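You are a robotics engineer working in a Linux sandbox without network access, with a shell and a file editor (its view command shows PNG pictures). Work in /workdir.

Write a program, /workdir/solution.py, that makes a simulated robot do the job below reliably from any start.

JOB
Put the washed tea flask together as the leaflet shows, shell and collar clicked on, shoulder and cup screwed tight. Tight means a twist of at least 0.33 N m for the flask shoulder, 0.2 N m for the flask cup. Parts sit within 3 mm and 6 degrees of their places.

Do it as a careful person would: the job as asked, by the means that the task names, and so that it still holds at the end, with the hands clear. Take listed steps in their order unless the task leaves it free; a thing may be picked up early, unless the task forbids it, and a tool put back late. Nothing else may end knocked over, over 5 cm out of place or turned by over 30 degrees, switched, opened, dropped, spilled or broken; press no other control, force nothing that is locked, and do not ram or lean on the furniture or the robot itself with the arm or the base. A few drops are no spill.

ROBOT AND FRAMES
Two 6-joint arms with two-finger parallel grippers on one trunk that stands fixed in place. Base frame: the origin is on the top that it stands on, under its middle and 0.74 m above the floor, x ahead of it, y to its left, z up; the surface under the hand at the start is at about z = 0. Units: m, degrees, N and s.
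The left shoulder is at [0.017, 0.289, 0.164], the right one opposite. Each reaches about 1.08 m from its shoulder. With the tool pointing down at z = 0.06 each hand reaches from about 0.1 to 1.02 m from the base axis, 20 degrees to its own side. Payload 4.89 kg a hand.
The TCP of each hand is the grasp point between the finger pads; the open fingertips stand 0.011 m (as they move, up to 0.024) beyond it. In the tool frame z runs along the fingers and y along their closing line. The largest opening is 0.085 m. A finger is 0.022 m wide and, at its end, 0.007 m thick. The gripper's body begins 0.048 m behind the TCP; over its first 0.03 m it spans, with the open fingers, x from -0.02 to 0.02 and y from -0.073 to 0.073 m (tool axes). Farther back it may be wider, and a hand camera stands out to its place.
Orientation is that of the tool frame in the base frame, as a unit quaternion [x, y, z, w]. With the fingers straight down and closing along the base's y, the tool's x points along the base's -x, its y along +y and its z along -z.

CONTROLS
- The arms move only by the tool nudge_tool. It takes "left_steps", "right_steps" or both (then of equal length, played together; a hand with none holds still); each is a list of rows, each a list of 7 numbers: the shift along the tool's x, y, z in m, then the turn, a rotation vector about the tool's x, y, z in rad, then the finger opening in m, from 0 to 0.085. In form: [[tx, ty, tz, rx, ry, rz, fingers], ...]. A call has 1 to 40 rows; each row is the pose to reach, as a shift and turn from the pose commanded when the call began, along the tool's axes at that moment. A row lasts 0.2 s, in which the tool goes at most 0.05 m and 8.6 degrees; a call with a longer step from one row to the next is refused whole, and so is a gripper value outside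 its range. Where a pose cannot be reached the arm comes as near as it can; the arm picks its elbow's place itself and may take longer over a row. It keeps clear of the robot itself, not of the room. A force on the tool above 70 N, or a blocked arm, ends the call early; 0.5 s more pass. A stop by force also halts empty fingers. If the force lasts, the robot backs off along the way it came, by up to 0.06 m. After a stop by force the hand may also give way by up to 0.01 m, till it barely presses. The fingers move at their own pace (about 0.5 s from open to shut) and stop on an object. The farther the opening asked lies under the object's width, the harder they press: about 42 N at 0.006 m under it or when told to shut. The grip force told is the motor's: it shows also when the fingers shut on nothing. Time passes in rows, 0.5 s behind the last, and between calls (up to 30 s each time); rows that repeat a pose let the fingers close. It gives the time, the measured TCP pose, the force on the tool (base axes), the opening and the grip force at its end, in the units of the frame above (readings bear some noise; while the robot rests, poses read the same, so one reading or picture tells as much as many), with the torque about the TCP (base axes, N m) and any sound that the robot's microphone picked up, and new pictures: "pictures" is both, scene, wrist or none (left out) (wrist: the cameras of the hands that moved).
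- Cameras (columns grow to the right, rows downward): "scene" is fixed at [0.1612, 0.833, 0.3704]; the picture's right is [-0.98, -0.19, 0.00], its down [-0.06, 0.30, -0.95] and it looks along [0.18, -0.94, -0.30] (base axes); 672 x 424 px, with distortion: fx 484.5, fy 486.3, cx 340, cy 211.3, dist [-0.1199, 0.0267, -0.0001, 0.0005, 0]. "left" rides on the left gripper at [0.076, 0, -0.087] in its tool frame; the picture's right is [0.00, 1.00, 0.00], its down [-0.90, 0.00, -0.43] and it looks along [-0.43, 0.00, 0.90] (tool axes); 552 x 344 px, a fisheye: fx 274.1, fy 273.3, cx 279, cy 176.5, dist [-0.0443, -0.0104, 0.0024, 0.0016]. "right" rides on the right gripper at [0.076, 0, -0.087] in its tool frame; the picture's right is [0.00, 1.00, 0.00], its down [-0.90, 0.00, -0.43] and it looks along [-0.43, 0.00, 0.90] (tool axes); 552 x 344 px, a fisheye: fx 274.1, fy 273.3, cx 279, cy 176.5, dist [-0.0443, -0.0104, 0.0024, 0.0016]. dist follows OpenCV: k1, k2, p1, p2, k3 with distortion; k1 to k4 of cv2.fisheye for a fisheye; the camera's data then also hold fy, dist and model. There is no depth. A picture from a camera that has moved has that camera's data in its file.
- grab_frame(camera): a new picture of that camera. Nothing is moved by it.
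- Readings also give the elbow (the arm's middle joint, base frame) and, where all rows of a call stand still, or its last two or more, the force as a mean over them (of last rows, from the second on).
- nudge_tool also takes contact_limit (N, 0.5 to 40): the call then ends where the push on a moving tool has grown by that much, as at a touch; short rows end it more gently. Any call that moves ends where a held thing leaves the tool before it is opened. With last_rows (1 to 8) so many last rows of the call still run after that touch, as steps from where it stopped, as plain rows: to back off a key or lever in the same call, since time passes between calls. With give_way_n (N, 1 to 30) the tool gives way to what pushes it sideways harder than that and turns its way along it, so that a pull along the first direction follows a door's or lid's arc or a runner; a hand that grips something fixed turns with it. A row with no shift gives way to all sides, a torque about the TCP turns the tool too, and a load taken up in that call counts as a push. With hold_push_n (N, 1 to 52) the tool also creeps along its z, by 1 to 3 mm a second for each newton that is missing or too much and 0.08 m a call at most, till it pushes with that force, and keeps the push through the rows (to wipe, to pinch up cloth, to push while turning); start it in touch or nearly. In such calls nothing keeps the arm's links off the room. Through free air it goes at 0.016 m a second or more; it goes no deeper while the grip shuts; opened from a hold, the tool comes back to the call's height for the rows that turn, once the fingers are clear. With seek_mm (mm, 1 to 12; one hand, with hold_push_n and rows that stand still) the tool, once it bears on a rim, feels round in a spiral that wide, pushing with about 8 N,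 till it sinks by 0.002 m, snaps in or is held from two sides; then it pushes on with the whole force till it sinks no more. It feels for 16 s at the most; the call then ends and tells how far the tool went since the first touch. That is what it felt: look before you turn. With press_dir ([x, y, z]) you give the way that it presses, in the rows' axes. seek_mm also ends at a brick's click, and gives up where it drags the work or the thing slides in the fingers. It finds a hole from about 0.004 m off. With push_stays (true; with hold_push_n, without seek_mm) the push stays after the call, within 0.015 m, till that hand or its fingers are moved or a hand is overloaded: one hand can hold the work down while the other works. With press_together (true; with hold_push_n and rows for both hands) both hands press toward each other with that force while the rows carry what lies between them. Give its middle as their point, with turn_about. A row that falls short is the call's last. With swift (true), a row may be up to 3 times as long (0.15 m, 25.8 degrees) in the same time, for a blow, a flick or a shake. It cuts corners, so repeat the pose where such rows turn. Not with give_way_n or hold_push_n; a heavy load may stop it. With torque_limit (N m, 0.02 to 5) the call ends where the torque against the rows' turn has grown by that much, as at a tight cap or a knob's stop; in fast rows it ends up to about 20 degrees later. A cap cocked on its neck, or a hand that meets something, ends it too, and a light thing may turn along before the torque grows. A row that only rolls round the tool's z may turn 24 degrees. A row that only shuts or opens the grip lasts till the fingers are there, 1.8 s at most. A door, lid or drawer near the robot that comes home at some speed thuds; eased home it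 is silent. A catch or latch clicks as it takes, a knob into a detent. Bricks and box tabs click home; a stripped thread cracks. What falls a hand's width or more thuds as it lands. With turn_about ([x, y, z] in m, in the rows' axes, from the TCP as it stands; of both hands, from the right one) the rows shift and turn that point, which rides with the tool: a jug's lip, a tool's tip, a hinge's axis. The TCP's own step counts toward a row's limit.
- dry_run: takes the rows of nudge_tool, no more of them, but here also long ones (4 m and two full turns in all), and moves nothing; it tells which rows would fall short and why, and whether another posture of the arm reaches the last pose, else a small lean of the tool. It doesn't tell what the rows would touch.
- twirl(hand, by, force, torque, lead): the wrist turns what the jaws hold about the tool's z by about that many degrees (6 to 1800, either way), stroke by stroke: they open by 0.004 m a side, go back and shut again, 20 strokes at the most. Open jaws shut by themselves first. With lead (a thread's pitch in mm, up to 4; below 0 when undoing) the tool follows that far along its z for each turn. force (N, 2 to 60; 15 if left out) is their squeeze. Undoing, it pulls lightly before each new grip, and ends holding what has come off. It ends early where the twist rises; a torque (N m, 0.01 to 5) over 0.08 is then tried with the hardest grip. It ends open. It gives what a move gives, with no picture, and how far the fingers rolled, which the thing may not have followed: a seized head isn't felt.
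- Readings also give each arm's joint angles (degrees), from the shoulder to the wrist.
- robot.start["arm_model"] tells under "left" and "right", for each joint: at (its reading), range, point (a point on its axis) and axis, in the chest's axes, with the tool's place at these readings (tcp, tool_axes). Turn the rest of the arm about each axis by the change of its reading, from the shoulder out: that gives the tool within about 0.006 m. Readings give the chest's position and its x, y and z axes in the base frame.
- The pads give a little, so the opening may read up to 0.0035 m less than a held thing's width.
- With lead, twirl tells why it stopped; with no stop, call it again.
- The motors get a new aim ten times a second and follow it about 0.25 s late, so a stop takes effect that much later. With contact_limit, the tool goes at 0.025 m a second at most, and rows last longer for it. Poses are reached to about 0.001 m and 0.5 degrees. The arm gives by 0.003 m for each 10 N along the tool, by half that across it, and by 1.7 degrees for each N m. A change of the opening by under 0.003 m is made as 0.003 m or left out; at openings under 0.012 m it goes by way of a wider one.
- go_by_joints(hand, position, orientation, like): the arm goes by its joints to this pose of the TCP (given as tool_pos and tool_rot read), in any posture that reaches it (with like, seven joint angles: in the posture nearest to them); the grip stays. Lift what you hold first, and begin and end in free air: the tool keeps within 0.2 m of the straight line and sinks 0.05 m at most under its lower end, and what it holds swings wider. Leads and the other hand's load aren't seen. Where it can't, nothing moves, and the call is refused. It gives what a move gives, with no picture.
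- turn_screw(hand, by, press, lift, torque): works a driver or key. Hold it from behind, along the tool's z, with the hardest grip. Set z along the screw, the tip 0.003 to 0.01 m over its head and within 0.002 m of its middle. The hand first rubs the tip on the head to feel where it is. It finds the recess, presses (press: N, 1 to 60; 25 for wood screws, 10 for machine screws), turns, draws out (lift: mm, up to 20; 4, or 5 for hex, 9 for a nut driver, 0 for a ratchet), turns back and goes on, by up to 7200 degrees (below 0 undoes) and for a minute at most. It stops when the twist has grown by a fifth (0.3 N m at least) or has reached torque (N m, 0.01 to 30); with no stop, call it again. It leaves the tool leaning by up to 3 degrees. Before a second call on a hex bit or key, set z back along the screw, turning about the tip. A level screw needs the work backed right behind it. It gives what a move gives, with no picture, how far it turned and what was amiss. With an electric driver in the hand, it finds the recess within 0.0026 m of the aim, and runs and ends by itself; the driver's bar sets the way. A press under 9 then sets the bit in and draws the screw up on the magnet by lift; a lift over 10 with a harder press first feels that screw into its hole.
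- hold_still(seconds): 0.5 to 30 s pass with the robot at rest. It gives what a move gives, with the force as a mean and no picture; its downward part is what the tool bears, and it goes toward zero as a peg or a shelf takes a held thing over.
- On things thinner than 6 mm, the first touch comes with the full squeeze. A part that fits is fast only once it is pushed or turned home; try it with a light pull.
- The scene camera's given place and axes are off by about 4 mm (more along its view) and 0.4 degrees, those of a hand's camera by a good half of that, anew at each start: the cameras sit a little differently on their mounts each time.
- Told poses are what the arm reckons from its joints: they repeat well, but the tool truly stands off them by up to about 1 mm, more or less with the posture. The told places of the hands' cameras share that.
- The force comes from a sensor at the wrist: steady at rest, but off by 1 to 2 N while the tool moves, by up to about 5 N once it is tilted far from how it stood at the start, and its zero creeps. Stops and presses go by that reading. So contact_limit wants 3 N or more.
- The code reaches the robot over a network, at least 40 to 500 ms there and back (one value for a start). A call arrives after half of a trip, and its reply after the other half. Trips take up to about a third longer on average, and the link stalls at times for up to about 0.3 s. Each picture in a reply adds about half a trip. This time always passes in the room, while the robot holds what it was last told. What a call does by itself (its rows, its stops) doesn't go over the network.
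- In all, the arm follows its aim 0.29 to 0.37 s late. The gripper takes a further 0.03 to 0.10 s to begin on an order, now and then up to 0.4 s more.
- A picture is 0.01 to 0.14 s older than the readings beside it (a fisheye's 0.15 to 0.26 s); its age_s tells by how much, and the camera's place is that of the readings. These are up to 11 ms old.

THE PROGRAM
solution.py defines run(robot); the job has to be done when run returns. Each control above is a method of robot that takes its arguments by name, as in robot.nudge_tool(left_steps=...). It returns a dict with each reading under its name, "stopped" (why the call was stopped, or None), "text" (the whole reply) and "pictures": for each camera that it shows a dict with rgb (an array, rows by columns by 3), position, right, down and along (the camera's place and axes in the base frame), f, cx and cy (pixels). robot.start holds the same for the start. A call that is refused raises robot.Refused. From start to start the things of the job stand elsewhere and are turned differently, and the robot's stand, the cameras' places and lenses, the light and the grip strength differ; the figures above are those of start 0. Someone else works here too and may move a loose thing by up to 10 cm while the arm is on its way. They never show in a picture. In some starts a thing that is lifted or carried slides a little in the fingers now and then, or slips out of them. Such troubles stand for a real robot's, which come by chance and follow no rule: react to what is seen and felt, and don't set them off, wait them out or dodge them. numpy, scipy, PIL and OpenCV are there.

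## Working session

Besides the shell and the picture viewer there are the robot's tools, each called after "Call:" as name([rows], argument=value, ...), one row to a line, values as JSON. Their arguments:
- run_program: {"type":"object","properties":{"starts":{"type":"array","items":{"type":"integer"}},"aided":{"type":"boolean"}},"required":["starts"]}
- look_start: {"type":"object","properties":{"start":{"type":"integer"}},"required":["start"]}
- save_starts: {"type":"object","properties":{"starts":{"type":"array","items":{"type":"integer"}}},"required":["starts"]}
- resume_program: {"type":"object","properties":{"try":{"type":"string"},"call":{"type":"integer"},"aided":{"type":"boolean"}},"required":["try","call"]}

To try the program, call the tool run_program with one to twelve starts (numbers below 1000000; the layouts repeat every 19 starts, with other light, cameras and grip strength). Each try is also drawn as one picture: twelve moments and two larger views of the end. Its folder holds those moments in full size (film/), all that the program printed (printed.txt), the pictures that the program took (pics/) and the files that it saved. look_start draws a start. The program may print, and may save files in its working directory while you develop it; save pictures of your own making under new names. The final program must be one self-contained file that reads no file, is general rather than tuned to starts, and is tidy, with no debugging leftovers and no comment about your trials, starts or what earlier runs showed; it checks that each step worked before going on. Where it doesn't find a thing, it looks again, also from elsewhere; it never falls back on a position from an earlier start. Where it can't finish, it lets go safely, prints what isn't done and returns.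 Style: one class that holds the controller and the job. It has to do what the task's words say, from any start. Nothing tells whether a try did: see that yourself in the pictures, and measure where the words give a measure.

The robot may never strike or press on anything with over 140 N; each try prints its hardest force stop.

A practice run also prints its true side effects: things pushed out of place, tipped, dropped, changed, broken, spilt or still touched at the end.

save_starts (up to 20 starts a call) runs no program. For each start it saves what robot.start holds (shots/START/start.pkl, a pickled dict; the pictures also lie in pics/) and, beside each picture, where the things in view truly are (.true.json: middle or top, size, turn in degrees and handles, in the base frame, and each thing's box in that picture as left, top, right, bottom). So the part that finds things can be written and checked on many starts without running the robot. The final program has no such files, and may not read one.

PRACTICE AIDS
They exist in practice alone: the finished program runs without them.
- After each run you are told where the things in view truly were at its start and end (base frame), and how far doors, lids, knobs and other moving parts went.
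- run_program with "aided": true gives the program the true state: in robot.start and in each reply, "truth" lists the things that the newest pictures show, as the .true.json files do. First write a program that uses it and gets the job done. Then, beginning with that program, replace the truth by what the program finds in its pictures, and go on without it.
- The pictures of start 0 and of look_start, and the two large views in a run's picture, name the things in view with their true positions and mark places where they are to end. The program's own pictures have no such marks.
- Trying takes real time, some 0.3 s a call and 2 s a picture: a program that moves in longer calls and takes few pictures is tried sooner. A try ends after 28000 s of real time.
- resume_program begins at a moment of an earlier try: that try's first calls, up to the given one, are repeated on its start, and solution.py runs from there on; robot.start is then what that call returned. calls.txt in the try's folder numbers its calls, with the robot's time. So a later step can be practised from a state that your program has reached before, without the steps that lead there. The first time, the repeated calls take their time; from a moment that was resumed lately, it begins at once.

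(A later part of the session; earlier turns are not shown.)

Call:
run_program(starts=[167,171,173,174,175,176,177,178,179,180,181,182], aided=true)

```text
start 167: the program ran to its end; ended at 1019 s after 590 calls; force stops 0; side effects: none; picture: runs/072_start167/film.png
truly, at the start (base frame, m): flask foot middle [0.304, -0.085, 0.01], turned 8.0 degrees; liner pad middle [0.31, 0.065, 0.014], turned -90.0 degrees; flask liner middle [0.409, 0.038, 0.097], turned -4.0 degrees; neck seal middle [0.394, 0.285, 0.01], turned 27.0 degrees; tea strainer middle [0.46, 0.256, 0.035], turned -23.0 degrees; flask cork middle [0.503, 0.182, 0.02], turned -58.0 degrees; flask shell middle [0.409, -0.311, 0.072], turned -91.0 degrees; flask shoulder middle [0.275, -0.278, 0.039], turned -91.0 degrees; pouring collar middle [0.258, -0.393, 0.012], turned -91.0 degrees; flask cup middle [0.374, -0.436, 0.039], turned 50.0 degrees; grey draining tray middle [0.359, -0.365, 0.006], turned -91.0 degrees; tea flask leaflet middle [0.686, -0.101, 0.133], turned -90.0 degrees; grey draining tray middle [0.4, 0.165, 0.007], turned -90.0 degrees
truly, at the end (base frame, m): flask foot middle [0.304, -0.086, 0.01], turned 9.0 degrees; flask liner middle [0.303, -0.087, 0.112], turned 1.0 degrees; tea strainer middle [0.304, -0.086, 0.193], turned -16.0 degrees; flask cork middle [0.303, -0.087, 0.223], turned -57.0 degrees; flask shell middle [0.283, -0.086, 0.078], turned 179.0 degrees; flask shoulder middle [0.304, -0.086, 0.17], turned -86.0 degrees; pouring collar middle [0.304, -0.086, 0.201], turned -105.0 degrees; flask cup middle [0.304, -0.086, 0.213], turned -118.0 degrees; grey draining tray middle [0.359, -0.365, 0.006], turned -91.0 degrees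; grey draining tray middle [0.4, 0.165, 0.007], turned -90.0 degrees; purple towel middle [0.345, 0.588, 0.015], its own corners [[0.396, 0.549, 0.001], [0.367, 0.641, 0.001], [0.263, 0.679, 0.002], [0.306, 0.433, 0.012]], 44% lying open
The shoulder is screwed on with 0.57 N m.
[641.3] SLID collar 2.4
[649.1] SLID collar 2.4
[813.8] SLID cork 2.7
The cup is screwed on with 0.31 N m.
The flask is put together.
[1010.0] MOVED foot [0.303, -0.086, 0.01] -> [0.304, -0.086, 0.017] tilt 0 (run_)
pull -6.0 ('foot', 0.007) ('shell', 0.018) ('shoulder', 0.143) ('cup', 0.186)

start 171: the program ran to its end; ended at 1093 s after 583 calls; force stops 0; side effects: none; picture: runs/072_start171/film.png
truly, at the start (base frame, m): flask foot middle [0.287, -0.057, 0.01], turned -96.0 degrees; liner pad middle [0.26, 0.115, 0.014], turned -90.0 degrees; flask liner middle [0.457, -0.023, 0.093], turned 5.0 degrees; neck seal middle [0.341, 0.32, 0.01], turned 156.0 degrees; tea strainer middle [0.337, 0.239, 0.035], turned -88.0 degrees; flask cork middle [0.387, 0.253, 0.02], turned -75.0 degrees; flask shell middle [0.397, -0.238, 0.072], turned -81.0 degrees; flask shoulder middle [0.209, -0.228, 0.039], turned -87.0 degrees; pouring collar middle [0.201, -0.344, 0.012], turned -87.0 degrees; flask cup middle [0.329, -0.405, 0.039], turned -13.0 degrees; tea flask leaflet middle [0.64, -0.016, 0.133], turned -92.0 degrees; grey draining tray middle [0.35, 0.215, 0.007], turned -90.0 degrees; grey draining tray middle [0.299, -0.308, 0.006], turned -87.0 degrees
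truly, at the end (base frame, m): flask foot middle [0.288, -0.058, 0.01], turned -97.0 degrees; flask liner middle [0.288, -0.057, 0.112], turned 8.0 degrees; tea strainer middle [0.288, -0.058, 0.193], turned -82.0 degrees; flask cork middle [0.288, -0.058, 0.223], turned -76.0 degrees; flask shell middle [0.267, -0.057, 0.078], turned 178.0 degrees; flask shoulder middle [0.288, -0.058, 0.17], turned -87.0 degrees; pouring collar middle [0.288, -0.058, 0.201], turned -99.0 degrees; flask cup middle [0.288, -0.058, 0.213], turned 159.0 degrees; grey draining tray middle [0.299, -0.308, 0.006], turned -87.0 degrees; grey draining tray middle [0.35, 0.215, 0.007], turned -90.0 degrees
The shoulder is screwed on with 0.53 N m.
The cup is screwed on with 0.34 N m.
The flask is put together.
[1083.1] MOVED foot [0.287, -0.058, 0.01] -> [0.288, -0.058, 0.017] tilt 0 (run_)
pull -6.0 ('foot', 0.008) ('shell', 0.018) ('shoulder', 0.143) ('cup', 0.186)

start 173: the program ran to its end; ended at 1122 s after 583 calls; force stops 0; side effects: none; picture: runs/072_start173/film.png
truly, at the start (base frame, m): flask foot middle [0.35, 0.068, 0.01], turned -95.0 degrees; liner pad middle [0.371, 0.197, 0.014], turned 92.0 degrees; flask liner middle [0.495, 0.21, 0.097], turned 96.0 degrees; neck seal middle [0.489, 0.326, 0.01], turned 78.0 degrees; tea strainer middle [0.301, 0.421, 0.035], turned -77.0 degrees; flask cork middle [0.378, 0.372, 0.02], turned 7.0 degrees; flask shell middle [0.43, -0.122, 0.072], turned -1.0 degrees; flask shoulder middle [0.293, -0.09, 0.039], turned -91.0 degrees; pouring collar middle [0.277, -0.205, 0.012], turned -91.0 degrees; flask cup middle [0.424, -0.304, 0.039], turned -169.0 degrees; grey draining tray middle [0.4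, 0.315, 0.007], turned -90.0 degrees; tea flask leaflet middle [0.691, 0.063, 0.133], turned -88.0 degrees; grey draining tray middle [0.377, -0.176, 0.006], turned -91.0 degrees
truly, at the end (base frame, m): flask foot middle [0.353, 0.068, 0.01], turned -104.0 degrees; flask liner middle [0.353, 0.067, 0.112], turned 83.0 degrees; tea strainer middle [0.353, 0.067, 0.193], turned -77.0 degrees; flask cork middle [0.353, 0.067, 0.223], turned 0.0 degrees; flask shell middle [0.333, 0.071, 0.078], turned 171.0 degrees; flask shoulder middle [0.353, 0.068, 0.17], turned -86.0 degrees; pouring collar middle [0.353, 0.068, 0.202], turned -94.0 degrees; flask cup middle [0.353, 0.068, 0.213], turned 16.0 degrees; grey draining tray middle [0.4, 0.315, 0.007], turned -90.0 degrees; grey draining tray middle [0.377, -0.176, 0.006], turned -91.0 degrees
[236.6] SLID shell 11.2
The shoulder is screwed on with 0.53 N m.
The cup is screwed on with 0.35 N m.
The flask is put together.
[1111.2] MOVED foot [0.353, 0.068, 0.01] -> [0.353, 0.068, 0.017] tilt 0 (run_)
pull -6.3 ('foot', 0.007) ('shell', 0.018) ('shoulder', 0.143) ('cup', 0.186)

start 174: the program ran to its end; ended at 1211 s after 625 calls; force stops 0; side effects: none; picture: runs/072_start174/film.png
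truly, at the start (base frame, m): flask foot middle [0.251, -0.074, 0.01], turned -86.0 degrees; liner pad middle [0.192, 0.072, 0.014], turned 10.0 degrees; flask liner middle [0.315, 0.13, 0.097], turned 48.0 degrees; neck seal middle [0.19, 0.288, 0.01], turned 132.0 degrees; tea strainer middle [0.264, 0.29, 0.035], turned 53.0 degrees; flask cork middle [0.191, 0.216, 0.02], turned -164.0 degrees; flask shell middle [0.394, -0.225, 0.072], turned -158.0 degrees; flask shoulder middle [0.215, -0.24, 0.039], turned -90.0 degrees; pouring collar middle [0.2, -0.355, 0.012], turned -90.0 degrees; flask cup middle [0.324, -0.431, 0.039], turned 175.0 degrees; tea flask leaflet middle [0.594, -0.058, 0.133], turned -91.0 degrees; grey draining tray middle [0.3, -0.325, 0.006], turned -90.0 degrees; grey draining tray middle [0.3, 0.165, 0.007], turned -90.0 degrees
truly, at the end (base frame, m): flask foot middle [0.252, -0.075, 0.01], turned -88.0 degrees; flask liner middle [0.253, -0.075, 0.112], turned 49.0 degrees; tea strainer middle [0.253, -0.075, 0.193], turned 56.0 degrees; flask cork middle [0.253, -0.075, 0.223], turned -166.0 degrees; flask shell middle [0.231, -0.073, 0.078], turned 174.0 degrees; flask shoulder middle [0.252, -0.075, 0.17], turned -88.0 degrees; pouring collar middle [0.252, -0.075, 0.202], turned -144.0 degrees; flask cup middle [0.252, -0.075, 0.213], turned 4.0 degrees; grey draining tray middle [0.3, -0.325, 0.006], turned -90.0 degrees; grey draining tray middle [0.3, 0.165, 0.007], turned -90.0 degrees; purple towel middle [0.245, 0.588, 0.015], its own corners [[0.296, 0.549, 0.001], [0.268, 0.641, 0.001], [0.164, 0.679, 0.002], [0.206, 0.432, 0.012]], 44% lying open
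[446.8] MOVED seal [0.192, 0.287, 0.012] -> [0.28, 0.196, 0.01] tilt 0 (locate_seal)
The shoulder is screwed on with 0.52 N m.
The cup is screwed on with 0.31 N m.
The flask is put together.
[1201.0] MOVED foot [0.252, -0.075, 0.01] -> [0.252, -0.075, 0.017] tilt 0 (run_)
pull -6.7 ('foot', 0.007) ('shell', 0.017) ('shoulder', 0.142) ('cup', 0.186)

start 175: the program ran to its end; ended at 1016 s after 577 calls; force stops 0; side effects: none; picture: runs/072_start175/film.png
truly, at the start (base frame, m): flask foot middle [0.355, 0.022, 0.01], turned -94.0 degrees; liner pad middle [0.31, 0.165, 0.014], turned -90.0 degrees; flask liner middle [0.517, 0.025, 0.093], turned -62.0 degrees; neck seal middle [0.504, 0.261, 0.01], turned 159.0 degrees; tea strainer middle [0.369, 0.247, 0.035], turned -14.0 degrees; flask cork middle [0.387, 0.31, 0.02], turned -115.0 degrees; flask shell middle [0.468, -0.145, 0.072], turned 173.0 degrees; flask shoulder middle [0.306, -0.145, 0.039], turned -87.0 degrees; pouring collar middle [0.297, -0.261, 0.012], turned -87.0 degrees; flask cup middle [0.371, -0.349, 0.039], turned 132.0 degrees; grey draining tray middle [0.4, 0.265, 0.007], turned -90.0 degrees; tea flask leaflet middle [0.69, -0.006, 0.133], turned -89.0 degrees; grey draining tray middle [0.395, -0.226, 0.006], turned -87.0 degrees
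truly, at the end (base frame, m): flask foot middle [0.357, 0.021, 0.01], turned -99.0 degrees; flask liner middle [0.357, 0.022, 0.112], turned -72.0 degrees; tea strainer middle [0.357, 0.022, 0.193], turned -21.0 degrees; flask cork middle [0.357, 0.022, 0.223], turned -113.0 degrees; flask shell middle [0.336, 0.024, 0.078], turned 172.0 degrees; flask shoulder middle [0.357, 0.021, 0.17], turned -85.0 degrees; pouring collar middle [0.357, 0.021, 0.202], turned -77.0 degrees; flask cup middle [0.357, 0.021, 0.213], turned -41.0 degrees; grey draining tray middle [0.4, 0.265, 0.007], turned -90.0 degrees; grey draining tray middle [0.395, -0.226, 0.006], turned -87.0 degrees
The shoulder is screwed on with 0.52 N m.
The cup is screwed on with 0.32 N m.
The flask is put together.
[1007.3] MOVED foot [0.356, 0.022, 0.01] -> [0.357, 0.021, 0.017] tilt 0 (run_)
pull -5.6 ('foot', 0.007) ('shell', 0.018) ('shoulder', 0.143) ('cup', 0.186)

start 176: the program ran to its end; ended at 962 s after 582 calls; force stops 0; side effects: none; picture: runs/072_start176/film.png
truly, at the start (base frame, m): flask foot middle [0.371, 0.005, 0.01], turned -110.0 degrees; liner pad middle [0.344, 0.129, 0.014], turned -19.0 degrees; flask liner middle [0.514, 0.124, 0.097], turned -58.0 degrees; neck seal middle [0.365, 0.263, 0.01], turned 24.0 degrees; tea strainer middle [0.479, 0.278, 0.035], turned -45.0 degrees; flask cork middle [0.417, 0.379, 0.02], turned 39.0 degrees; flask shell middle [0.442, -0.2, 0.072], turned -56.0 degrees; flask shoulder middle [0.277, -0.159, 0.039], turned -92.0 degrees; pouring collar middle [0.257, -0.273, 0.012], turned -92.0 degrees; flask cup middle [0.384, -0.353, 0.039], turned 104.0 degrees; tea flask leaflet middle [0.68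, -0.008, 0.133], turned -89.0 degrees; grey draining tray middle [0.392, 0.254, 0.007], turned -90.0 degrees; grey draining tray middle [0.359, -0.248, 0.006], turned -92.0 degrees
truly, at the end (base frame, m): flask foot middle [0.373, 0.009, 0.01], turned -115.0 degrees; flask liner middle [0.373, 0.008, 0.112], turned -60.0 degrees; tea strainer middle [0.373, 0.008, 0.193], turned -44.0 degrees; flask cork middle [0.373, 0.007, 0.223], turned 45.0 degrees; flask shell middle [0.352, 0.01, 0.078], turned 176.0 degrees; flask shoulder middle [0.373, 0.009, 0.17], turned -96.0 degrees; pouring collar middle [0.373, 0.009, 0.202], turned -108.0 degrees; flask cup middle [0.373, 0.009, 0.213], turned -72.0 degrees; grey draining tray middle [0.392, 0.254, 0.007], turned -90.0 degrees; grey draining tray middle [0.359, -0.248, 0.006], turned -92.0 degrees
[433.2] SLID shoulder 3.2
[450.8] MOVED foot [0.371, 0.006, 0.01] -> [0.371, 0.011, 0.01] tilt 0 (locate_shoulder)
The shoulder is screwed on with 0.50 N m.
[685.4] SLID strainer 3.2
The cup is screwed on with 0.32 N m.
The flask is put together.
[954.0] MOVED foot [0.372, 0.009, 0.01] -> [0.373, 0.009, 0.017] tilt 0 (run_)
pull -6.4 ('foot', 0.008) ('shell', 0.018) ('shoulder', 0.143) ('cup', 0.186)

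start 177: the program ran to its end; ended at 983 s after 579 calls; force stops 0; side effects: none; picture: runs/072_start177/film.png
truly, at the start (base frame, m): flask foot middle [0.336, 0.054, 0.01], turned -90.0 degrees; liner pad middle [0.325, 0.189, 0.014], turned -40.0 degrees; flask liner middle [0.472, 0.059, 0.093], turned -87.0 degrees; neck seal middle [0.474, 0.44, 0.01], turned 173.0 degrees; tea strainer middle [0.294, 0.448, 0.035], turned -26.0 degrees; flask cork middle [0.367, 0.309, 0.02], turned -42.0 degrees; flask shell middle [0.462, -0.107, 0.072], turned -136.0 degrees; flask shoulder middle [0.315, -0.09, 0.039], turned -90.0 degrees; pouring collar middle [0.3, -0.205, 0.012], turned -90.0 degrees; flask cup middle [0.431, -0.298, 0.039], turned 121.0 degrees; grey draining tray middle [0.394, 0.311, 0.007], turned -89.0 degrees; tea flask leaflet middle [0.685, 0.07, 0.133], turned -90.0 degrees; grey draining tray middle [0.4, -0.175, 0.006], turned -90.0 degrees
truly, at the end (base frame, m): flask foot middle [0.336, 0.054, 0.01], turned -94.0 degrees; flask liner middle [0.336, 0.054, 0.112], turned -95.0 degrees; tea strainer middle [0.336, 0.054, 0.193], turned -35.0 degrees; flask cork middle [0.336, 0.055, 0.223], turned -39.0 degrees; flask shell middle [0.315, 0.055, 0.078], turned 176.0 degrees; flask shoulder middle [0.336, 0.054, 0.17], turned -124.0 degrees; pouring collar middle [0.336, 0.054, 0.201], turned -88.0 degrees; flask cup middle [0.336, 0.054, 0.213], turned -54.0 degrees; grey draining tray middle [0.394, 0.311, 0.007], turned -89.0 degrees; grey draining tray middle [0.4, -0.175, 0.006], turned -90.0 degrees
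The shoulder is screwed on with 0.57 N m.
The cup is screwed on with 0.31 N m.
The flask is put together.
[974.4] MOVED foot [0.336, 0.054, 0.01] -> [0.337, 0.054, 0.017] tilt 0 (run_)
pull -6.8 ('foot', 0.008) ('shell', 0.018) ('shoulder', 0.143) ('cup', 0.186)

start 178: the program ran to its end; ended at 1136 s after 656 calls; force stops 0; side effects: none; picture: runs/072_start178/film.png
truly, at the start (base frame, m): flask foot middle [0.354, -0.024, 0.01], turned -92.0 degrees; liner pad middle [0.27, 0.11, 0.014], turned -79.0 degrees; flask liner middle [0.503, -0.04, 0.093], turned 113.0 degrees; neck seal middle [0.366, 0.346, 0.01], turned -83.0 degrees; tea strainer middle [0.445, 0.338, 0.035], turned 26.0 degrees; flask cork middle [0.323, 0.232, 0.02], turned -42.0 degrees; flask shell middle [0.434, -0.25, 0.072], turned -99.0 degrees; flask shoulder middle [0.305, -0.199, 0.039], turned -99.0 degrees; pouring collar middle [0.273, -0.31, 0.012], turned -99.0 degrees; flask cup middle [0.441, -0.407, 0.039], turned 70.0 degrees; tea flask leaflet middle [0.69, -0.037, 0.133], turned -90.0 degrees; grey draining tray middle [0.4, 0.215, 0.007], turned -90.0 degrees; grey draining tray middle [0.377, -0.296, 0.006], turned -99.0 degrees
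truly, at the end (base frame, m): flask foot middle [0.353, -0.025, 0.01], turned -93.0 degrees; flask liner middle [0.353, -0.025, 0.112], turned 113.0 degrees; tea strainer middle [0.353, -0.026, 0.193], turned 23.0 degrees; flask cork middle [0.353, -0.026, 0.223], turned -35.0 degrees; flask shell middle [0.332, -0.023, 0.078], turned 176.0 degrees; flask shoulder middle [0.353, -0.025, 0.17], turned -95.0 degrees; pouring collar middle [0.353, -0.025, 0.201], turned -126.0 degrees; flask cup middle [0.353, -0.025, 0.213], turned -102.0 degrees; grey draining tray middle [0.377, -0.296, 0.006], turned -99.0 degrees; grey draining tray middle [0.4, 0.215, 0.007], turned -90.0 degrees; purple towel middle [0.345, 0.638, 0.015], its own corners [[0.396, 0.599, 0.001], [0.367, 0.691, 0.001], [0.263, 0.729, 0.002], [0.305, 0.483, 0.012]], 44% lying open
[451.1] TROUBLE the shoulder slipped out of the fingers
Trying again because the shoulder slipped out of the fingers.
[452.3] TRUTH shoulder [0.3, -0.217, 0.039] tilt 0
The shoulder is screwed on with 0.59 N m.
The cup is screwed on with 0.32 N m.
The flask is put together.
[1127.3] MOVED foot [0.353, -0.026, 0.01] -> [0.353, -0.025, 0.017] tilt 0 (run_)
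pull -6.2 ('foot', 0.007) ('shell', 0.018) ('shoulder', 0.143) ('cup', 0.186)

start 179: the program ran to its end; ended at 1489 s after 783 calls; force stops 0; side effects: none; picture: runs/072_start179/film.png
truly, at the start (base frame, m): flask foot middle [0.34, -0.083, 0.01], turned -88.0 degrees; liner pad middle [0.314, 0.036, 0.014], turned 26.0 degrees; flask liner middle [0.415, 0.13, 0.097], turned 125.0 degrees; neck seal middle [0.314, 0.139, 0.01], turned 81.0 degrees; tea strainer middle [0.472, 0.234, 0.035], turned 158.0 degrees; flask cork middle [0.412, 0.257, 0.02], turned -106.0 degrees; flask shell middle [0.432, -0.276, 0.072], turned -87.0 degrees; flask shoulder middle [0.295, -0.253, 0.039], turned -87.0 degrees; pouring collar middle [0.287, -0.368, 0.012], turned -87.0 degrees; flask cup middle [0.397, -0.402, 0.039], turned -48.0 degrees; grey draining tray middle [0.4, 0.165, 0.007], turned -90.0 degrees; grey draining tray middle [0.385, -0.332, 0.006], turned -87.0 degrees; tea flask leaflet middle [0.693, -0.076, 0.133], turned -91.0 degrees
truly, at the end (base frame, m): flask foot middle [0.341, -0.083, 0.01], turned -88.0 degrees; flask liner middle [0.359, 0.237, 0.041], turned -151.0 degrees; neck seal middle [0.314, 0.139, 0.01], turned 81.0 degrees; tea strainer middle [0.472, 0.234, 0.035], turned 158.0 degrees; flask cork middle [0.412, 0.257, 0.02], turned -106.0 degrees; flask shell middle [0.32, -0.084, 0.078], turned -178.0 degrees; flask shoulder middle [0.295, -0.253, 0.039], turned -87.0 degrees; pouring collar middle [0.287, -0.368, 0.012], turned -87.0 degrees; flask cup middle [0.397, -0.402, 0.039], turned -48.0 degrees; grey draining tray middle [0.385, -0.332, 0.006], turned -87.0 degrees; grey draining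 tray middle [0.4, 0.165, 0.007], turned -90.0 degrees; purple towel middle [0.345, 0.588, 0.015], its own corners [[0.396, 0.549, 0.001], [0.367, 0.641, 0.001], [0.263, 0.679, 0.002], [0.306, 0.433, 0.012]], 44% lying open
[145.1] SLID pad 8.4
[166.1] TROUBLE the pad is not on its seat
Trying again because the pad is not on its seat.
[368.5] TROUBLE the liner slipped out of the fingers
Trying again because the liner slipped out of the fingers.
[369.7] TRUTH liner [0.359, 0.237, 0.041] tilt 90
[594.0] TROUBLE the liner is nowhere to be seen
Trying again because the liner is nowhere to be seen.
[598.8] TRUTH liner [0.359, 0.237, 0.041] tilt 90
[820.1] TROUBLE the liner is nowhere to be seen
Trying again because the liner is nowhere to be seen.
[824.1] TRUTH liner [0.359, 0.237, 0.041] tilt 90
[1043.3] TROUBLE the liner is nowhere to be seen
Trying again because the liner is nowhere to be seen.
[1047.1] TRUTH liner [0.359, 0.237, 0.041] tilt 90
[1265.0] TROUBLE the liner is nowhere to be seen
Trying again because the liner is nowhere to be seen.
[1269.1] TRUTH liner [0.359, 0.237, 0.041] tilt 90
[1488.5] TROUBLE the liner is nowhere to be seen
Stopped because the liner is nowhere to be seen. Not fitted: liner, seal, shoulder, collar, strainer, cork, cup.

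start 180: the program ran to its end; ended at 1132 s after 616 calls; force stops 0; side effects: none; picture: runs/072_start180/film.png
truly, at the start (base frame, m): flask foot middle [0.301, 0.031, 0.01], turned -88.0 degrees; liner pad middle [0.341, 0.163, 0.014], turned -165.0 degrees; flask liner middle [0.435, -0.015, 0.093], turned -1.0 degrees; neck seal middle [0.301, 0.306, 0.01], turned -94.0 degrees; tea strainer middle [0.439, 0.25, 0.035], turned 89.0 degrees; flask cork middle [0.339, 0.379, 0.02], turned -99.0 degrees; flask shell middle [0.444, -0.165, 0.072], turned 70.0 degrees; flask shoulder middle [0.267, -0.173, 0.039], turned -90.0 degrees; pouring collar middle [0.252, -0.288, 0.012], turned -90.0 degrees; flask cup middle [0.406, -0.346, 0.039], turned -78.0 degrees; tea flask leaflet middle [0.688, 0.063, 0.133], turned -87.0 degrees; grey draining tray middle [0.39, 0.267, 0.007], turned -89.0 degrees; grey draining tray middle [0.352, -0.258, 0.006], turned -90.0 degrees
truly, at the end (base frame, m): flask foot middle [0.3, 0.034, 0.01], turned -90.0 degrees; flask liner middle [0.299, 0.033, 0.112], turned -6.0 degrees; tea strainer middle [0.299, 0.033, 0.193], turned 89.0 degrees; flask cork middle [0.299, 0.033, 0.223], turned -105.0 degrees; flask shell middle [0.279, 0.033, 0.078], turned -178.0 degrees; flask shoulder middle [0.3, 0.034, 0.17], turned -92.0 degrees; pouring collar middle [0.3, 0.034, 0.202], turned -130.0 degrees; flask cup middle [0.3, 0.034, 0.213], turned 112.0 degrees; grey draining tray middle [0.39, 0.267, 0.007], turned -89.0 degrees; grey draining tray middle [0.352, -0.258, 0.006], turned -90.0 degrees
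The shoulder is screwed on with 0.52 N m.
[908.7] SLID cork 2.3
The cup is screwed on with 0.34 N m.
The flask is put together.
[1121.7] MOVED foot [0.301, 0.033, 0.01] -> [0.3, 0.034, 0.017] tilt 0 (run_)
pull -6.6 ('foot', 0.007) ('shell', 0.017) ('shoulder', 0.142) ('cup', 0.186)

start 181: the program ran to its end; ended at 1113 s after 658 calls; force stops 0; side effects: none; picture: runs/072_start181/film.png
truly, at the start (base frame, m): flask foot middle [0.318, 0.003, 0.01], turned -79.0 degrees; liner pad middle [0.224, 0.175, 0.014], turned 175.0 degrees; flask liner middle [0.415, 0.144, 0.097], turned -125.0 degrees; neck seal middle [0.329, 0.246, 0.01], turned -52.0 degrees; tea strainer middle [0.369, 0.399, 0.035], turned -132.0 degrees; flask cork middle [0.253, 0.391, 0.02], turned 98.0 degrees; flask shell middle [0.385, -0.183, 0.072], turned 156.0 degrees; flask shoulder middle [0.221, -0.159, 0.039], turned -91.0 degrees; pouring collar middle [0.203, -0.274, 0.012], turned -91.0 degrees; flask cup middle [0.296, -0.354, 0.039], turned -179.0 degrees; tea flask leaflet middle [0.641, 0.003, 0.133], turned -88.0 degrees; grey draining tray middle [0.304, -0.246, 0.006], turned -91.0 degrees; grey draining tray middle [0.35, 0.265, 0.007], turned -90.0 degrees
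truly, at the end (base frame, m): flask foot middle [0.319, 0.001, 0.01], turned -83.0 degrees; flask liner middle [0.32, 0.001, 0.112], turned -137.0 degrees; tea strainer middle [0.32, 0.001, 0.193], turned -129.0 degrees; flask cork middle [0.32, 0.001, 0.223], turned 104.0 degrees; flask shell middle [0.298, 0.003, 0.078], turned 176.0 degrees; flask shoulder middle [0.319, 0.001, 0.17], turned -86.0 degrees; pouring collar middle [0.319, 0.001, 0.202], turned -167.0 degrees; flask cup middle [0.319, 0.001, 0.213], turned 5.0 degrees; grey draining tray middle [0.35, 0.265, 0.007], turned -90.0 degrees; grey draining tray middle [0.304, -0.246, 0.006], turned -91.0 degrees
[117.4] MOVED pad [0.224, 0.175, 0.014] -> [0.274, 0.158, 0.014] tilt 0 (pick_pad)
[117.4] TROUBLE the pad is no longer where it was
Trying again because the pad is no longer where it was.
[118.7] TRUTH pad [0.274, 0.158, 0.014] tilt 0
The shoulder is screwed on with 0.56 N m.
The cup is screwed on with 0.32 N m.
The flask is put together.
[1104.0] MOVED foot [0.319, 0.001, 0.01] -> [0.319, 0.001, 0.017] tilt 0 (run_)
pull -6.7 ('foot', 0.008) ('shell', 0.018) ('shoulder', 0.143) ('cup', 0.186)

start 182: the program ran to its end; ended at 1012 s after 584 calls; force stops 0; side effects: none; picture: runs/072_start182/film.png
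truly, at the start (base frame, m): flask foot middle [0.297, -0.034, 0.01], turned -86.0 degrees; liner pad middle [0.261, 0.085, 0.014], turned 38.0 degrees; flask liner middle [0.47, -0.019, 0.093], turned -167.0 degrees; neck seal middle [0.26, 0.27, 0.01], turned 104.0 degrees; tea strainer middle [0.331, 0.278, 0.035], turned -12.0 degrees; flask cork middle [0.436, 0.22, 0.02], turned 138.0 degrees; flask shell middle [0.428, -0.164, 0.072], turned 98.0 degrees; flask shoulder middle [0.239, -0.206, 0.039], turned -86.0 degrees; pouring collar middle [0.232, -0.322, 0.012], turned -86.0 degrees; flask cup middle [0.357, -0.367, 0.039], turned -77.0 degrees; tea flask leaflet middle [0.644, -0.051, 0.133], turned -90.0 degrees; grey draining tray middle [0.338, 0.207, 0.007], turned -88.0 degrees; grey draining tray middle [0.33, -0.285, 0.006], turned -86.0 degrees
truly, at the end (base frame, m): flask foot middle [0.3, -0.03, 0.01], turned -88.0 degrees; tea strainer middle [0.3, -0.03, 0.193], turned -15.0 degrees; flask cork middle [0.3, -0.03, 0.223], turned 140.0 degrees; flask shell middle [0.279, -0.03, 0.078], turned 179.0 degrees; flask shoulder middle [0.3, -0.03, 0.17], turned -84.0 degrees; pouring collar middle [0.3, -0.03, 0.202], turned -97.0 degrees; flask cup middle [0.3, -0.03, 0.213], turned 120.0 degrees; grey draining tray middle [0.33, -0.285, 0.006], turned -86.0 degrees; grey draining tray middle [0.338, 0.207, 0.007], turned -88.0 degrees
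The shoulder is screwed on with 0.50 N m.
The cup is screwed on with 0.32 N m.
The flask is put together.
[1003.2] MOVED foot [0.299, -0.032, 0.01] -> [0.3, -0.031, 0.017] tilt 0 (run_)
pull -6.4 ('foot', 0.007) ('shell', 0.017) ('shoulder', 0.142) ('cup', 0.186)
```

```bash
cd /workdir && cat fin.sh && ./fin.sh && wc -l solution.py && sed -n 1,380p solution.py
```

```text
#!/bin/sh
# build the final solution: main without the log lines
cd /workdir; grep -v '^ *self\.note(' src/main.py > solution.py; python -m py_compile solution.py; grep -c note solution.py; wc -l solution.py
0
1011 solution.py
1011 solution.py
"""Puts the tea flask together: pad, shell, liner, seal, shoulder, collar, strainer, cork and cup on the foot."""
import cv2
import numpy as np
from scipy.spatial.transform import Rotation

MM = 0.001
UP = np.array([0.0, 0.0, 1.0])
ARM_AXES = {"left": np.array([0.06, 0.42]), "right": np.array([0.06, -0.42])}
PARKING = {"left": np.array([0.40, 0.36, 0.36]), "right": np.array([0.40, -0.36, 0.36])}
SURVEY = ((0.45, 0.36, 0), (0.45, 0.18, 0), (0.45, 0.0, 0), (0.30, 0.02, -90), (0.28, 0.18, 0), (0.30, 0.34, 90))
FINGERS_DOWN = Rotation.from_euler("y", 180, degrees=True)
CAMERA = np.array([0.076, 0.0, -0.087])
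MOUNT_DOUBT = np.diag([0.0025, 0.0025, 0.003, 0.005, 0.005, 0.005]) ** 2
MAX_SWING = 145.0
STIFFNESS = 2300.0
TRAY = 0.004
BACK = 0.55
TWIST_AIM = 1.5
TWIST_ENOUGH = 1.25
LOST = "left the tool"
LEVEL = (0.004, 0.004, 0.0)

# The parts in the leaflet's order, lengths in mm. Heights of a part's underside on the flask: where it
# first meets the flask (entry), where it comes to lie (rest) and where it belongs (seat). It is gripped
# over a width, depth below its top, and by its wall at that radius if one is given. press is the finger
# opening and the force (N) that send it home. A screwed part is tight at a twist (N m), and a push (N)
# keeps the flask from turning along with it.
PARTS = {
    "foot": dict(radius=54, height=19, seat=0),
    "pad": dict(radius=28, height=20, seat=10, entry=20, rest=16,
                wall=24.4, width=6.5, depth=7, press=(46, 4)),
    "shell": dict(radius=46.5, height=135, seat=10, entry=20, rest=10,
                  wall=44.7, width=4, depth=22, press=(85, 28), clicks=True),
    "liner": dict(radius=37, height=185, seat=19, entry=145, rest=19,
                  width=32, depth=20, press=(22, 4)),
    "seal": dict(radius=22.5, height=12, seat=177, entry=204, rest=197,
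                 wall=17.2, width=9, depth=5, press=(36, 12)),
    "shoulder": dict(radius=51, height=69, seat=135, entry=204, rest=143,
                     width=54, depth=22, press=(30, 4), tight=0.33, push=28),
    "collar": dict(radius=26, height=16, seat=193, entry=204, rest=195,
                   width=52, depth=8, press=(42, 28), clicks=True),
    "strainer": dict(radius=16, height=62, seat=162, entry=209, rest=162,
                     width=31.5, depth=10, press=(22, 6)),
    "cork": dict(radius=16.5, height=31, seat=207, entry=224, rest=207,
                 width=32.5, depth=9, press=(16, 10)),
    "cup": dict(radius=30.5, height=69, seat=178, entry=238, rest=184,
                width=60.5, depth=47, press=(20, 4), tight=0.2, push=22),
}

# How the loose parts look from above: circular edges as (radius, height), inner edges with a negative
# radius, and a circle on a face whose colour is warm or neutral. They are searched for in this order.
# A match under the least one is something else, such as a drawing on the leaflet.
LOOKS = {
    "shoulder": dict(rims=[(-16.7, 69), (51.3, 16), (20.4, 69), (26.8, 58)], face=(42, 28), warm=False, least=0.42),
    "pad": dict(rims=[(28, 20), (-8.5, 9), (27.7, 0)], face=(26, 20), warm=True, least=0.5),
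    "shell": dict(rims=[(-43.9, 135), (46.7, 134), (46.5, 0)], face=(45.2, 135), warm=True, least=0.38),
    "seal": dict(rims=[(22.5, 12), (-16.2, 12)], face=(19.3, 12), warm=False, least=0.53),
    "foot": dict(rims=[(53.9, 7.7), (-40.1, 15), (53.3, 0)], face=(47, 8), warm=False, least=0.33),
    "cup": dict(rims=[(27.8, 66.5), (26.1, 69), (30.1, 0)], face=(15, 69), warm=True, least=0.46),
    "cork": dict(rims=[(16.4, 31)], face=(9, 31), warm=True, least=0.64),
    "collar": dict(rims=[(-23.5, 15.5), (26, 16), (24.8, 0), (-21.4, 1.3)], face=(24.5, 14), warm=False, least=0.38),
    "liner": dict(rims=[(-12.7, 185), (15.7, 185), (36.4, 135), (22, 158)], face=(29, 146), warm=False, least=0.28),
    "strainer": dict(rims=[(15.8, 62), (-13.1, 62)], face=(14.5, 62), warm=False, least=0.38),
}

# How the flask looks, by the last part put on.
STAGES = {
    "foot": LOOKS["foot"],
    "pad": LOOKS["foot"],
    "shell": dict(rims=[(-43.9, 145), (46.7, 144), (-28, 30)], face=(45.2, 145), warm=True),
    "liner": dict(rims=[(-12.7, 204), (15.7, 204), (36.4, 154), (22, 177)], face=(29, 165), warm=False),
    "seal": dict(rims=[(-43.9, 145), (46.7, 144)], face=(45.2, 145), warm=True),
    "shoulder": dict(rims=[(51.3, 151), (-16.7, 204), (26.8, 193)], face=(42, 163), warm=False),
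    "collar": dict(rims=[(51.3, 151), (25.9, 209), (-16.7, 204)], face=(42, 163), warm=False),
    "strainer": dict(rims=[(51.3, 151), (25.9, 209), (-13.1, 224), (15.8, 224)], face=(42, 163), warm=False),
    "cork": dict(rims=[(51.3, 151), (25.9, 209), (16.4, 238)], face=(9, 238), warm=True),
    "cup": dict(rims=[(51.3, 151), (27.8, 244.5), (26.1, 247)], face=(15, 247), warm=True),
}


class FlaskJob:
    def __init__(self, robot):
        self.robot = robot
        self.state = robot.start
        self.opening = {hand: 0.085 for hand in PARKING}
        self.mounts = {hand: np.zeros(6) for hand in PARKING}
        self.doubts = {hand: MOUNT_DOUBT for hand in PARKING}
        self.places = {}
        self.built = ["foot"]
        self.handle = 0.0
        self.held = None
        self.hand = "left"
        self.clicked = False
        self.sprung = False

    # ---- arms

    @staticmethod
    def downward(yaw, lean=0.0):
        return Rotation.from_euler("ZY", [yaw, lean], degrees=True) * FINGERS_DOWN

    @staticmethod
    def fingertip(opening):
        return np.sqrt(0.0567 ** 2 - (opening / 2 - 0.0055) ** 2) - 0.032

    @staticmethod
    def wrap(angle):
        return (angle + 180.0) % 360.0 - 180.0

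    @staticmethod
    def heading(hand, position):
        x, y = position[:2] - ARM_AXES[hand]
        aside = np.arcsin(min(0.133 / np.hypot(x, y), 0.9))
        return np.degrees(np.arctan2(y, x) + (aside if hand == "left" else -aside))

    def yaw(self, hand, position, rotation):
        across = rotation.apply([0, 1, 0])
        heading = self.heading(hand, position)
        return heading + self.wrap(np.degrees(np.arctan2(-across[0], across[1])) - heading)

    def pose(self, hand):
        return (np.array(self.state[hand + "_tool_pos"], float),
                Rotation.from_quat(self.state[hand + "_tool_rot"]))

    def push(self, hand):
        return self.state.get(hand + "_mean force", self.state[hand + "_ft_force"])[2]

    def rows(self, hand, poses):
        position, rotation = self.pose(hand)
        back = rotation.inv()
        return [[*back.apply(p - position), *(back * r).as_rotvec(), self.opening[hand]]
                for p, r in poses]

    def holds(self, hand):
        return self.held is not None and self.held["hand"] == hand

    def nudge(self, hand, rows, **limits):
        """Plays rows, listens to the catches and notices a lost part. Returns why it stopped early, if it did."""
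        self.state = self.robot.nudge_tool(**{hand + "_steps": [list(map(float, r)) for r in rows]}, **limits)
        heard = " ".join(line for line in self.state["text"].splitlines() if line.startswith("heard"))
        self.clicked |= "snap" in heard or "click" in heard
        self.sprung |= "pop" in heard
        stopped = self.state["stopped"] or ""
        if self.holds(hand):
            name, width = self.held["name"], self.state[hand + "_grip_width"]
            if LOST in stopped or self.state[hand + "_grip_force"] < 1.0 or width < 0.001:
                self.held = None
                raise RuntimeError(f"the {name} slipped out of the fingers")
            if width < self.held["width"] - 0.003:
                self.held["width"] = 0.0
                raise RuntimeError(f"the {name} has slid to the fingertips")
        return stopped

    def follow(self, hand, corners, step=0.035, **limits):
        """Goes straight from corner to corner. Returns why it stopped early, if it did."""
        poses = []
        p0, r0 = self.pose(hand)
        for p1, r1 in corners:
            turn = (r0.inv() * r1).as_rotvec()
            count = int(np.ceil(max(np.linalg.norm(p1 - p0) / step, np.linalg.norm(turn) / 0.14)))
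            poses += [(p0 + t * (p1 - p0), r0 * Rotation.from_rotvec(t * turn))
                      for t in np.linspace(0, 1, count + 1)[1:]]
            poses.append((p1, r1))
            p0, r0 = p1, r1
        for first in range(0, len(poses), 40):
            stopped = self.nudge(hand, self.rows(hand, poses[first:first + 40]), **limits)
            if stopped:
                return stopped
        return ""

    def shift(self, hand, by, **options):
        position, rotation = self.pose(hand)
        return self.follow(hand, [(position + by, rotation)], **options)

    def grip(self, hand, opening):
        self.opening[hand] = opening
        self.nudge(hand, [[0, 0, 0, 0, 0, 0, opening]] * 2)
        return self.state[hand + "_grip_width"]

    def outline(self, hand, rotation, opening=None):
        """Points on the underside of the hand and of what it holds, from the TCP in base axes."""
        opening = self.opening[hand] if opening is None else opening
        half, tip = opening / 2, self.fingertip(opening)
        points = [[x, side * y, z] for side in (-1, 1) for x, y, z in (
            (0.011, half + 0.006, tip), (-0.011, half + 0.006, tip), (0.0, half + 0.022, -0.012),
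            (0.02, 0.073, -0.04), (-0.02, 0.073, -0.04), (0.0, 0.03, -0.04), (-0.04, 0.025, -0.07),
            (0.05, 0.04, -0.065), (0.05, 0.0, -0.065), (0.1, 0.04, -0.065), (0.1, 0.0, -0.065))]
        if self.holds(hand):
            name = self.held["name"]
            rim = self.circle(np.linspace(0, 2 * np.pi, 12, endpoint=False)) * self.extent(name)
            points += [self.held["bottom"], *(self.held["bottom"] + self.held["axes"].apply(rim))]
        return rotation.apply(points)

    @staticmethod
    def circle(angles):
        return np.stack([np.cos(angles), np.sin(angles), 0 * angles], -1)

    @staticmethod
    def extent(name):
        return 0.09 if name == "shell" else PARTS[name]["radius"] * MM

    def bodies(self, skip=()):
        """Upright cylinders (x, y, radius, top) round everything that stands on the counter."""
        things = []
        for name, place in self.places.items():
            for part in [] if name in skip else self.built if name == "foot" else [name]:
                top = PARTS[part]["height"] + (PARTS[part]["rest"] if name != part else 0)
                things.append([*place[:2], PARTS[part]["radius"] * MM, place[2] + top * MM])
        return np.array(things).reshape(-1, 4)

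    def obstacles(self, skip=()):
        """The bodies and the shell's handle, which may point anywhere once the flask has been twisted."""
        things = list(self.bodies(skip))
        jug = "foot" if "shell" in self.built else "shell"
        if jug in self.places and jug not in skip:
            for angle in range(0, 360, 30) if "shoulder" in self.built else [self.handle]:
                x, y, z = self.places[jug] + 0.07 * self.circle(np.radians(angle))
                things.append([x, y, 0.025, z + 0.11])
        return np.array(things).reshape(-1, 4)

    def gaps(self, position, outline, skip=()):
        things = self.obstacles(skip)
        aside = np.linalg.norm((position + outline)[:, None, :2] - things[:, :2], axis=2) - things[:, 2]
        return aside, things[:, 3] - outline[:, 2:]

    def floor(self, hand, position, rotation, margin=0.025):
        """The lowest height of the TCP at which the hand clears everything there."""
        outline = self.outline(hand, rotation)
        aside, heights = self.gaps(position, outline)
        return margin + heights[aside < margin].max(initial=0.015 - outline[:, 2].min())

    def route(self, hand, position, rotation):
        """Corners of the way to a pose: up, across as high as the things there ask for, down."""
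        p0, r0 = self.pose(hand)
        swing = self.yaw(hand, position, rotation) - self.yaw(hand, p0, r0)
        tilt = (r0.inv() * Rotation.from_euler("z", -swing, degrees=True) * rotation).as_rotvec()
        line = [(p0 + t * (position - p0),
                 Rotation.from_euler("z", t * swing, degrees=True) * r0 * Rotation.from_rotvec(t * tilt))
                for t in np.linspace(0, 1, 25)]
        top = max(p0[2], position[2], *(self.floor(hand, p, r) for p, r in line))
        across = line[::12] if abs(swing) > 150 else line[::24]
        return [(np.array([*p[:2], top]), r) for p, r in across] + [(position, rotation)]

    def reaches(self, hand, position, rotation):
        rows = self.rows(hand, self.route(hand, position, rotation))
        return "fall short" not in self.robot.dry_run(**{hand + "_steps": rows})["text"]

    def travel(self, hand, position, rotation):
        """Goes to a pose. Low down near the back wall, where the leaflet leans, it stops at a touch."""
        limits = dict(contact_limit=12.0) if position[0] > BACK and position[2] < 0.27 else {}
        step = 0.025 if self.holds(hand) else 0.04
        for _ in range(2):
            stopped = self.follow(hand, self.route(hand, position, rotation), step, **limits)
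            if LOST not in stopped:
                break
        if stopped or np.linalg.norm(self.pose(hand)[0] - position) > 0.01:
            raise RuntimeError(f"the {hand} hand did not get where it should")

    def settle(self, hand, position, rotation):
        for _ in range(3):
            now, turned = self.pose(hand)
            if np.linalg.norm(now - position) < 0.0003 and (turned.inv() * rotation).magnitude() < 0.003:
                return
            self.follow(hand, [(position, rotation)])

    def park(self, hand):
        if np.linalg.norm(self.pose(hand)[0] - PARKING[hand]) > 0.02:
            self.travel(hand, PARKING[hand], self.downward(0))

    def feel_down(self, hand, height, slack=0.002, step=0.002):
        """Lowers the TCP to a height and returns whether it met something.

        A touch more than the slack above that height counts only if it comes twice at the same spot.
        """
        last = np.inf
        for _ in range(4):
            if not self.shift(hand, (height - self.pose(hand)[0][2]) * UP, step=step, contact_limit=4.0):
                return False
            now = self.pose(hand)[0][2]
            if now < height + slack or now > last - 0.001:
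                break
            last = now
        return True

    def reach_round(self, hand, name, height):
        """Lowers the open fingers round a part."""
        if self.feel_down(hand, height, step=0.003) and self.pose(hand)[0][2] > height + 0.002:
            raise RuntimeError(f"the fingers met something above the {name}")

    def close_on(self, hand, name):
        """Grips a part, and opens again if the width is not that of the part."""
        opening = self.opening[hand]
        width = self.grip(hand, 0.0)
        if abs(width - PARTS[name]["width"] * MM) > 0.0025:
            self.grip(hand, opening)
            raise RuntimeError(f"the fingers closed to {width:.3f} m, which is not the {name}")
        return width

    def bear_down(self, hand, force, rows=10):
        self.nudge(hand, [[0, 0, 0, 0, 0, 0, self.opening[hand]]] * rows, hold_push_n=force)

    def click_in(self, hand, force):
        """Pushes at an even pace, since a jolt can spring an earlier catch, and harder if nothing clicks."""
        for more in (force, force / 2):
            if not self.clicked:
                self.shift(hand, -more / STIFFNESS * UP, step=0.001)

    def unload(self, hand, idle):
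        for _ in range(3):
            load = self.push(hand) - idle
            if load < 2.0:
                return
            self.shift(hand, load / STIFFNESS * UP)

    # ---- picking up and setting down

    @staticmethod
    def room_for(name):
        """The opening at which the fingers go round a part, or round its wall."""
        return 0.02 if "wall" in PARTS[name] else min(PARTS[name]["width"] * MM + 0.02, 0.085)

    def grip_pose(self, name, place, rotation, wall=0.0):
        part = PARTS[name]
        tips = place + (part["height"] - part["depth"]) * MM * UP
        return tips + rotation.apply([0, wall * MM, -self.fingertip(part["width"] * MM)])

    def choose_grip(self, hand, name):
        """The reachable grip with the most room round the hand, leaning only where it must."""
        place, wall, opening = self.places[name], PARTS[name].get("wall", 0), self.room_for(name)
        outward = np.degrees(np.arctan2(*(place[:2] - ARM_AXES[hand])[::-1]))
        for lean in (0, 10, 20, 30):
            choices = []
            for side in ((-1, 1) if wall else (0,)):
                for yaw in outward + (np.arange(-30, 31, 15) if lean else np.arange(-105, 106, 15)):
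                    rotation = self.downward(yaw, lean)
                    position = self.grip_pose(name, place, rotation, side * wall)
                    aside, heights = self.gaps(position, self.outline(hand, rotation, opening), [name])
                    room = aside[heights > position[2] - 0.015].min(initial=0.04)
                    cost = abs(yaw - (outward if lean else 0)) / 10000 - room
                    if name == "shell":
                        cost += self.handle_cost(hand, yaw)
                    choices.append((cost, side, position, rotation))
            for _, side, position, rotation in sorted(choices, key=lambda c: c[0])[:3]:
                if self.reaches(hand, position - 0.003 * UP, rotation):
                    return rotation, side * wall
        raise RuntimeError(f"the {name} is out of reach")

    def handle_cost(self, hand, yaw):
        swing = self.wrap(yaw + 180 - self.handle - self.heading(hand, self.places["foot"]))
        return max(abs(swing) - 100, 0) / 1000

    def pick(self, hand, name):
        place = self.places[name]
        rotation, wall = self.choose_grip(hand, name)
        position = self.grip_pose(name, place, rotation, wall)
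        above = position + (PARTS[name]["depth"] * MM + 0.012) * UP
        self.grip(hand, self.room_for(name))
        self.travel(hand, above + 0.01 * UP, rotation)
        self.settle(hand, above, rotation)
        if self.offset(self.look(hand), name) > 0.003:
            raise RuntimeError(f"the {name} is no longer where it was")
        self.reach_round(hand, name, position[2])
        width = self.close_on(hand, name)
        position, rotation = self.pose(hand)
        bottom = rotation.inv().apply(place - position)
        bottom[1] = -wall * MM
        self.held = dict(hand=hand, name=name, bottom=bottom, axes=rotation.inv(), width=width,
                         origin=self.places.pop(name))
        self.see_grip(hand, wall != 0)
        if self.shift(hand, 0.02 * UP, step=0.008):
            raise RuntimeError(f"the {name} did not come up with the hand")

    def carry_pose(self, bottom, spin):
        """The pose of the TCP that stands the held part upright at a place, turned about its axis."""
        axes = self.held["axes"]
        rotation = Rotation.from_euler("z", spin, degrees=True) * axes.inv()
        return bottom - rotation.apply(self.held["bottom"]), rotation

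    def held_place(self, hand):
        position, rotation = self.pose(hand)
```

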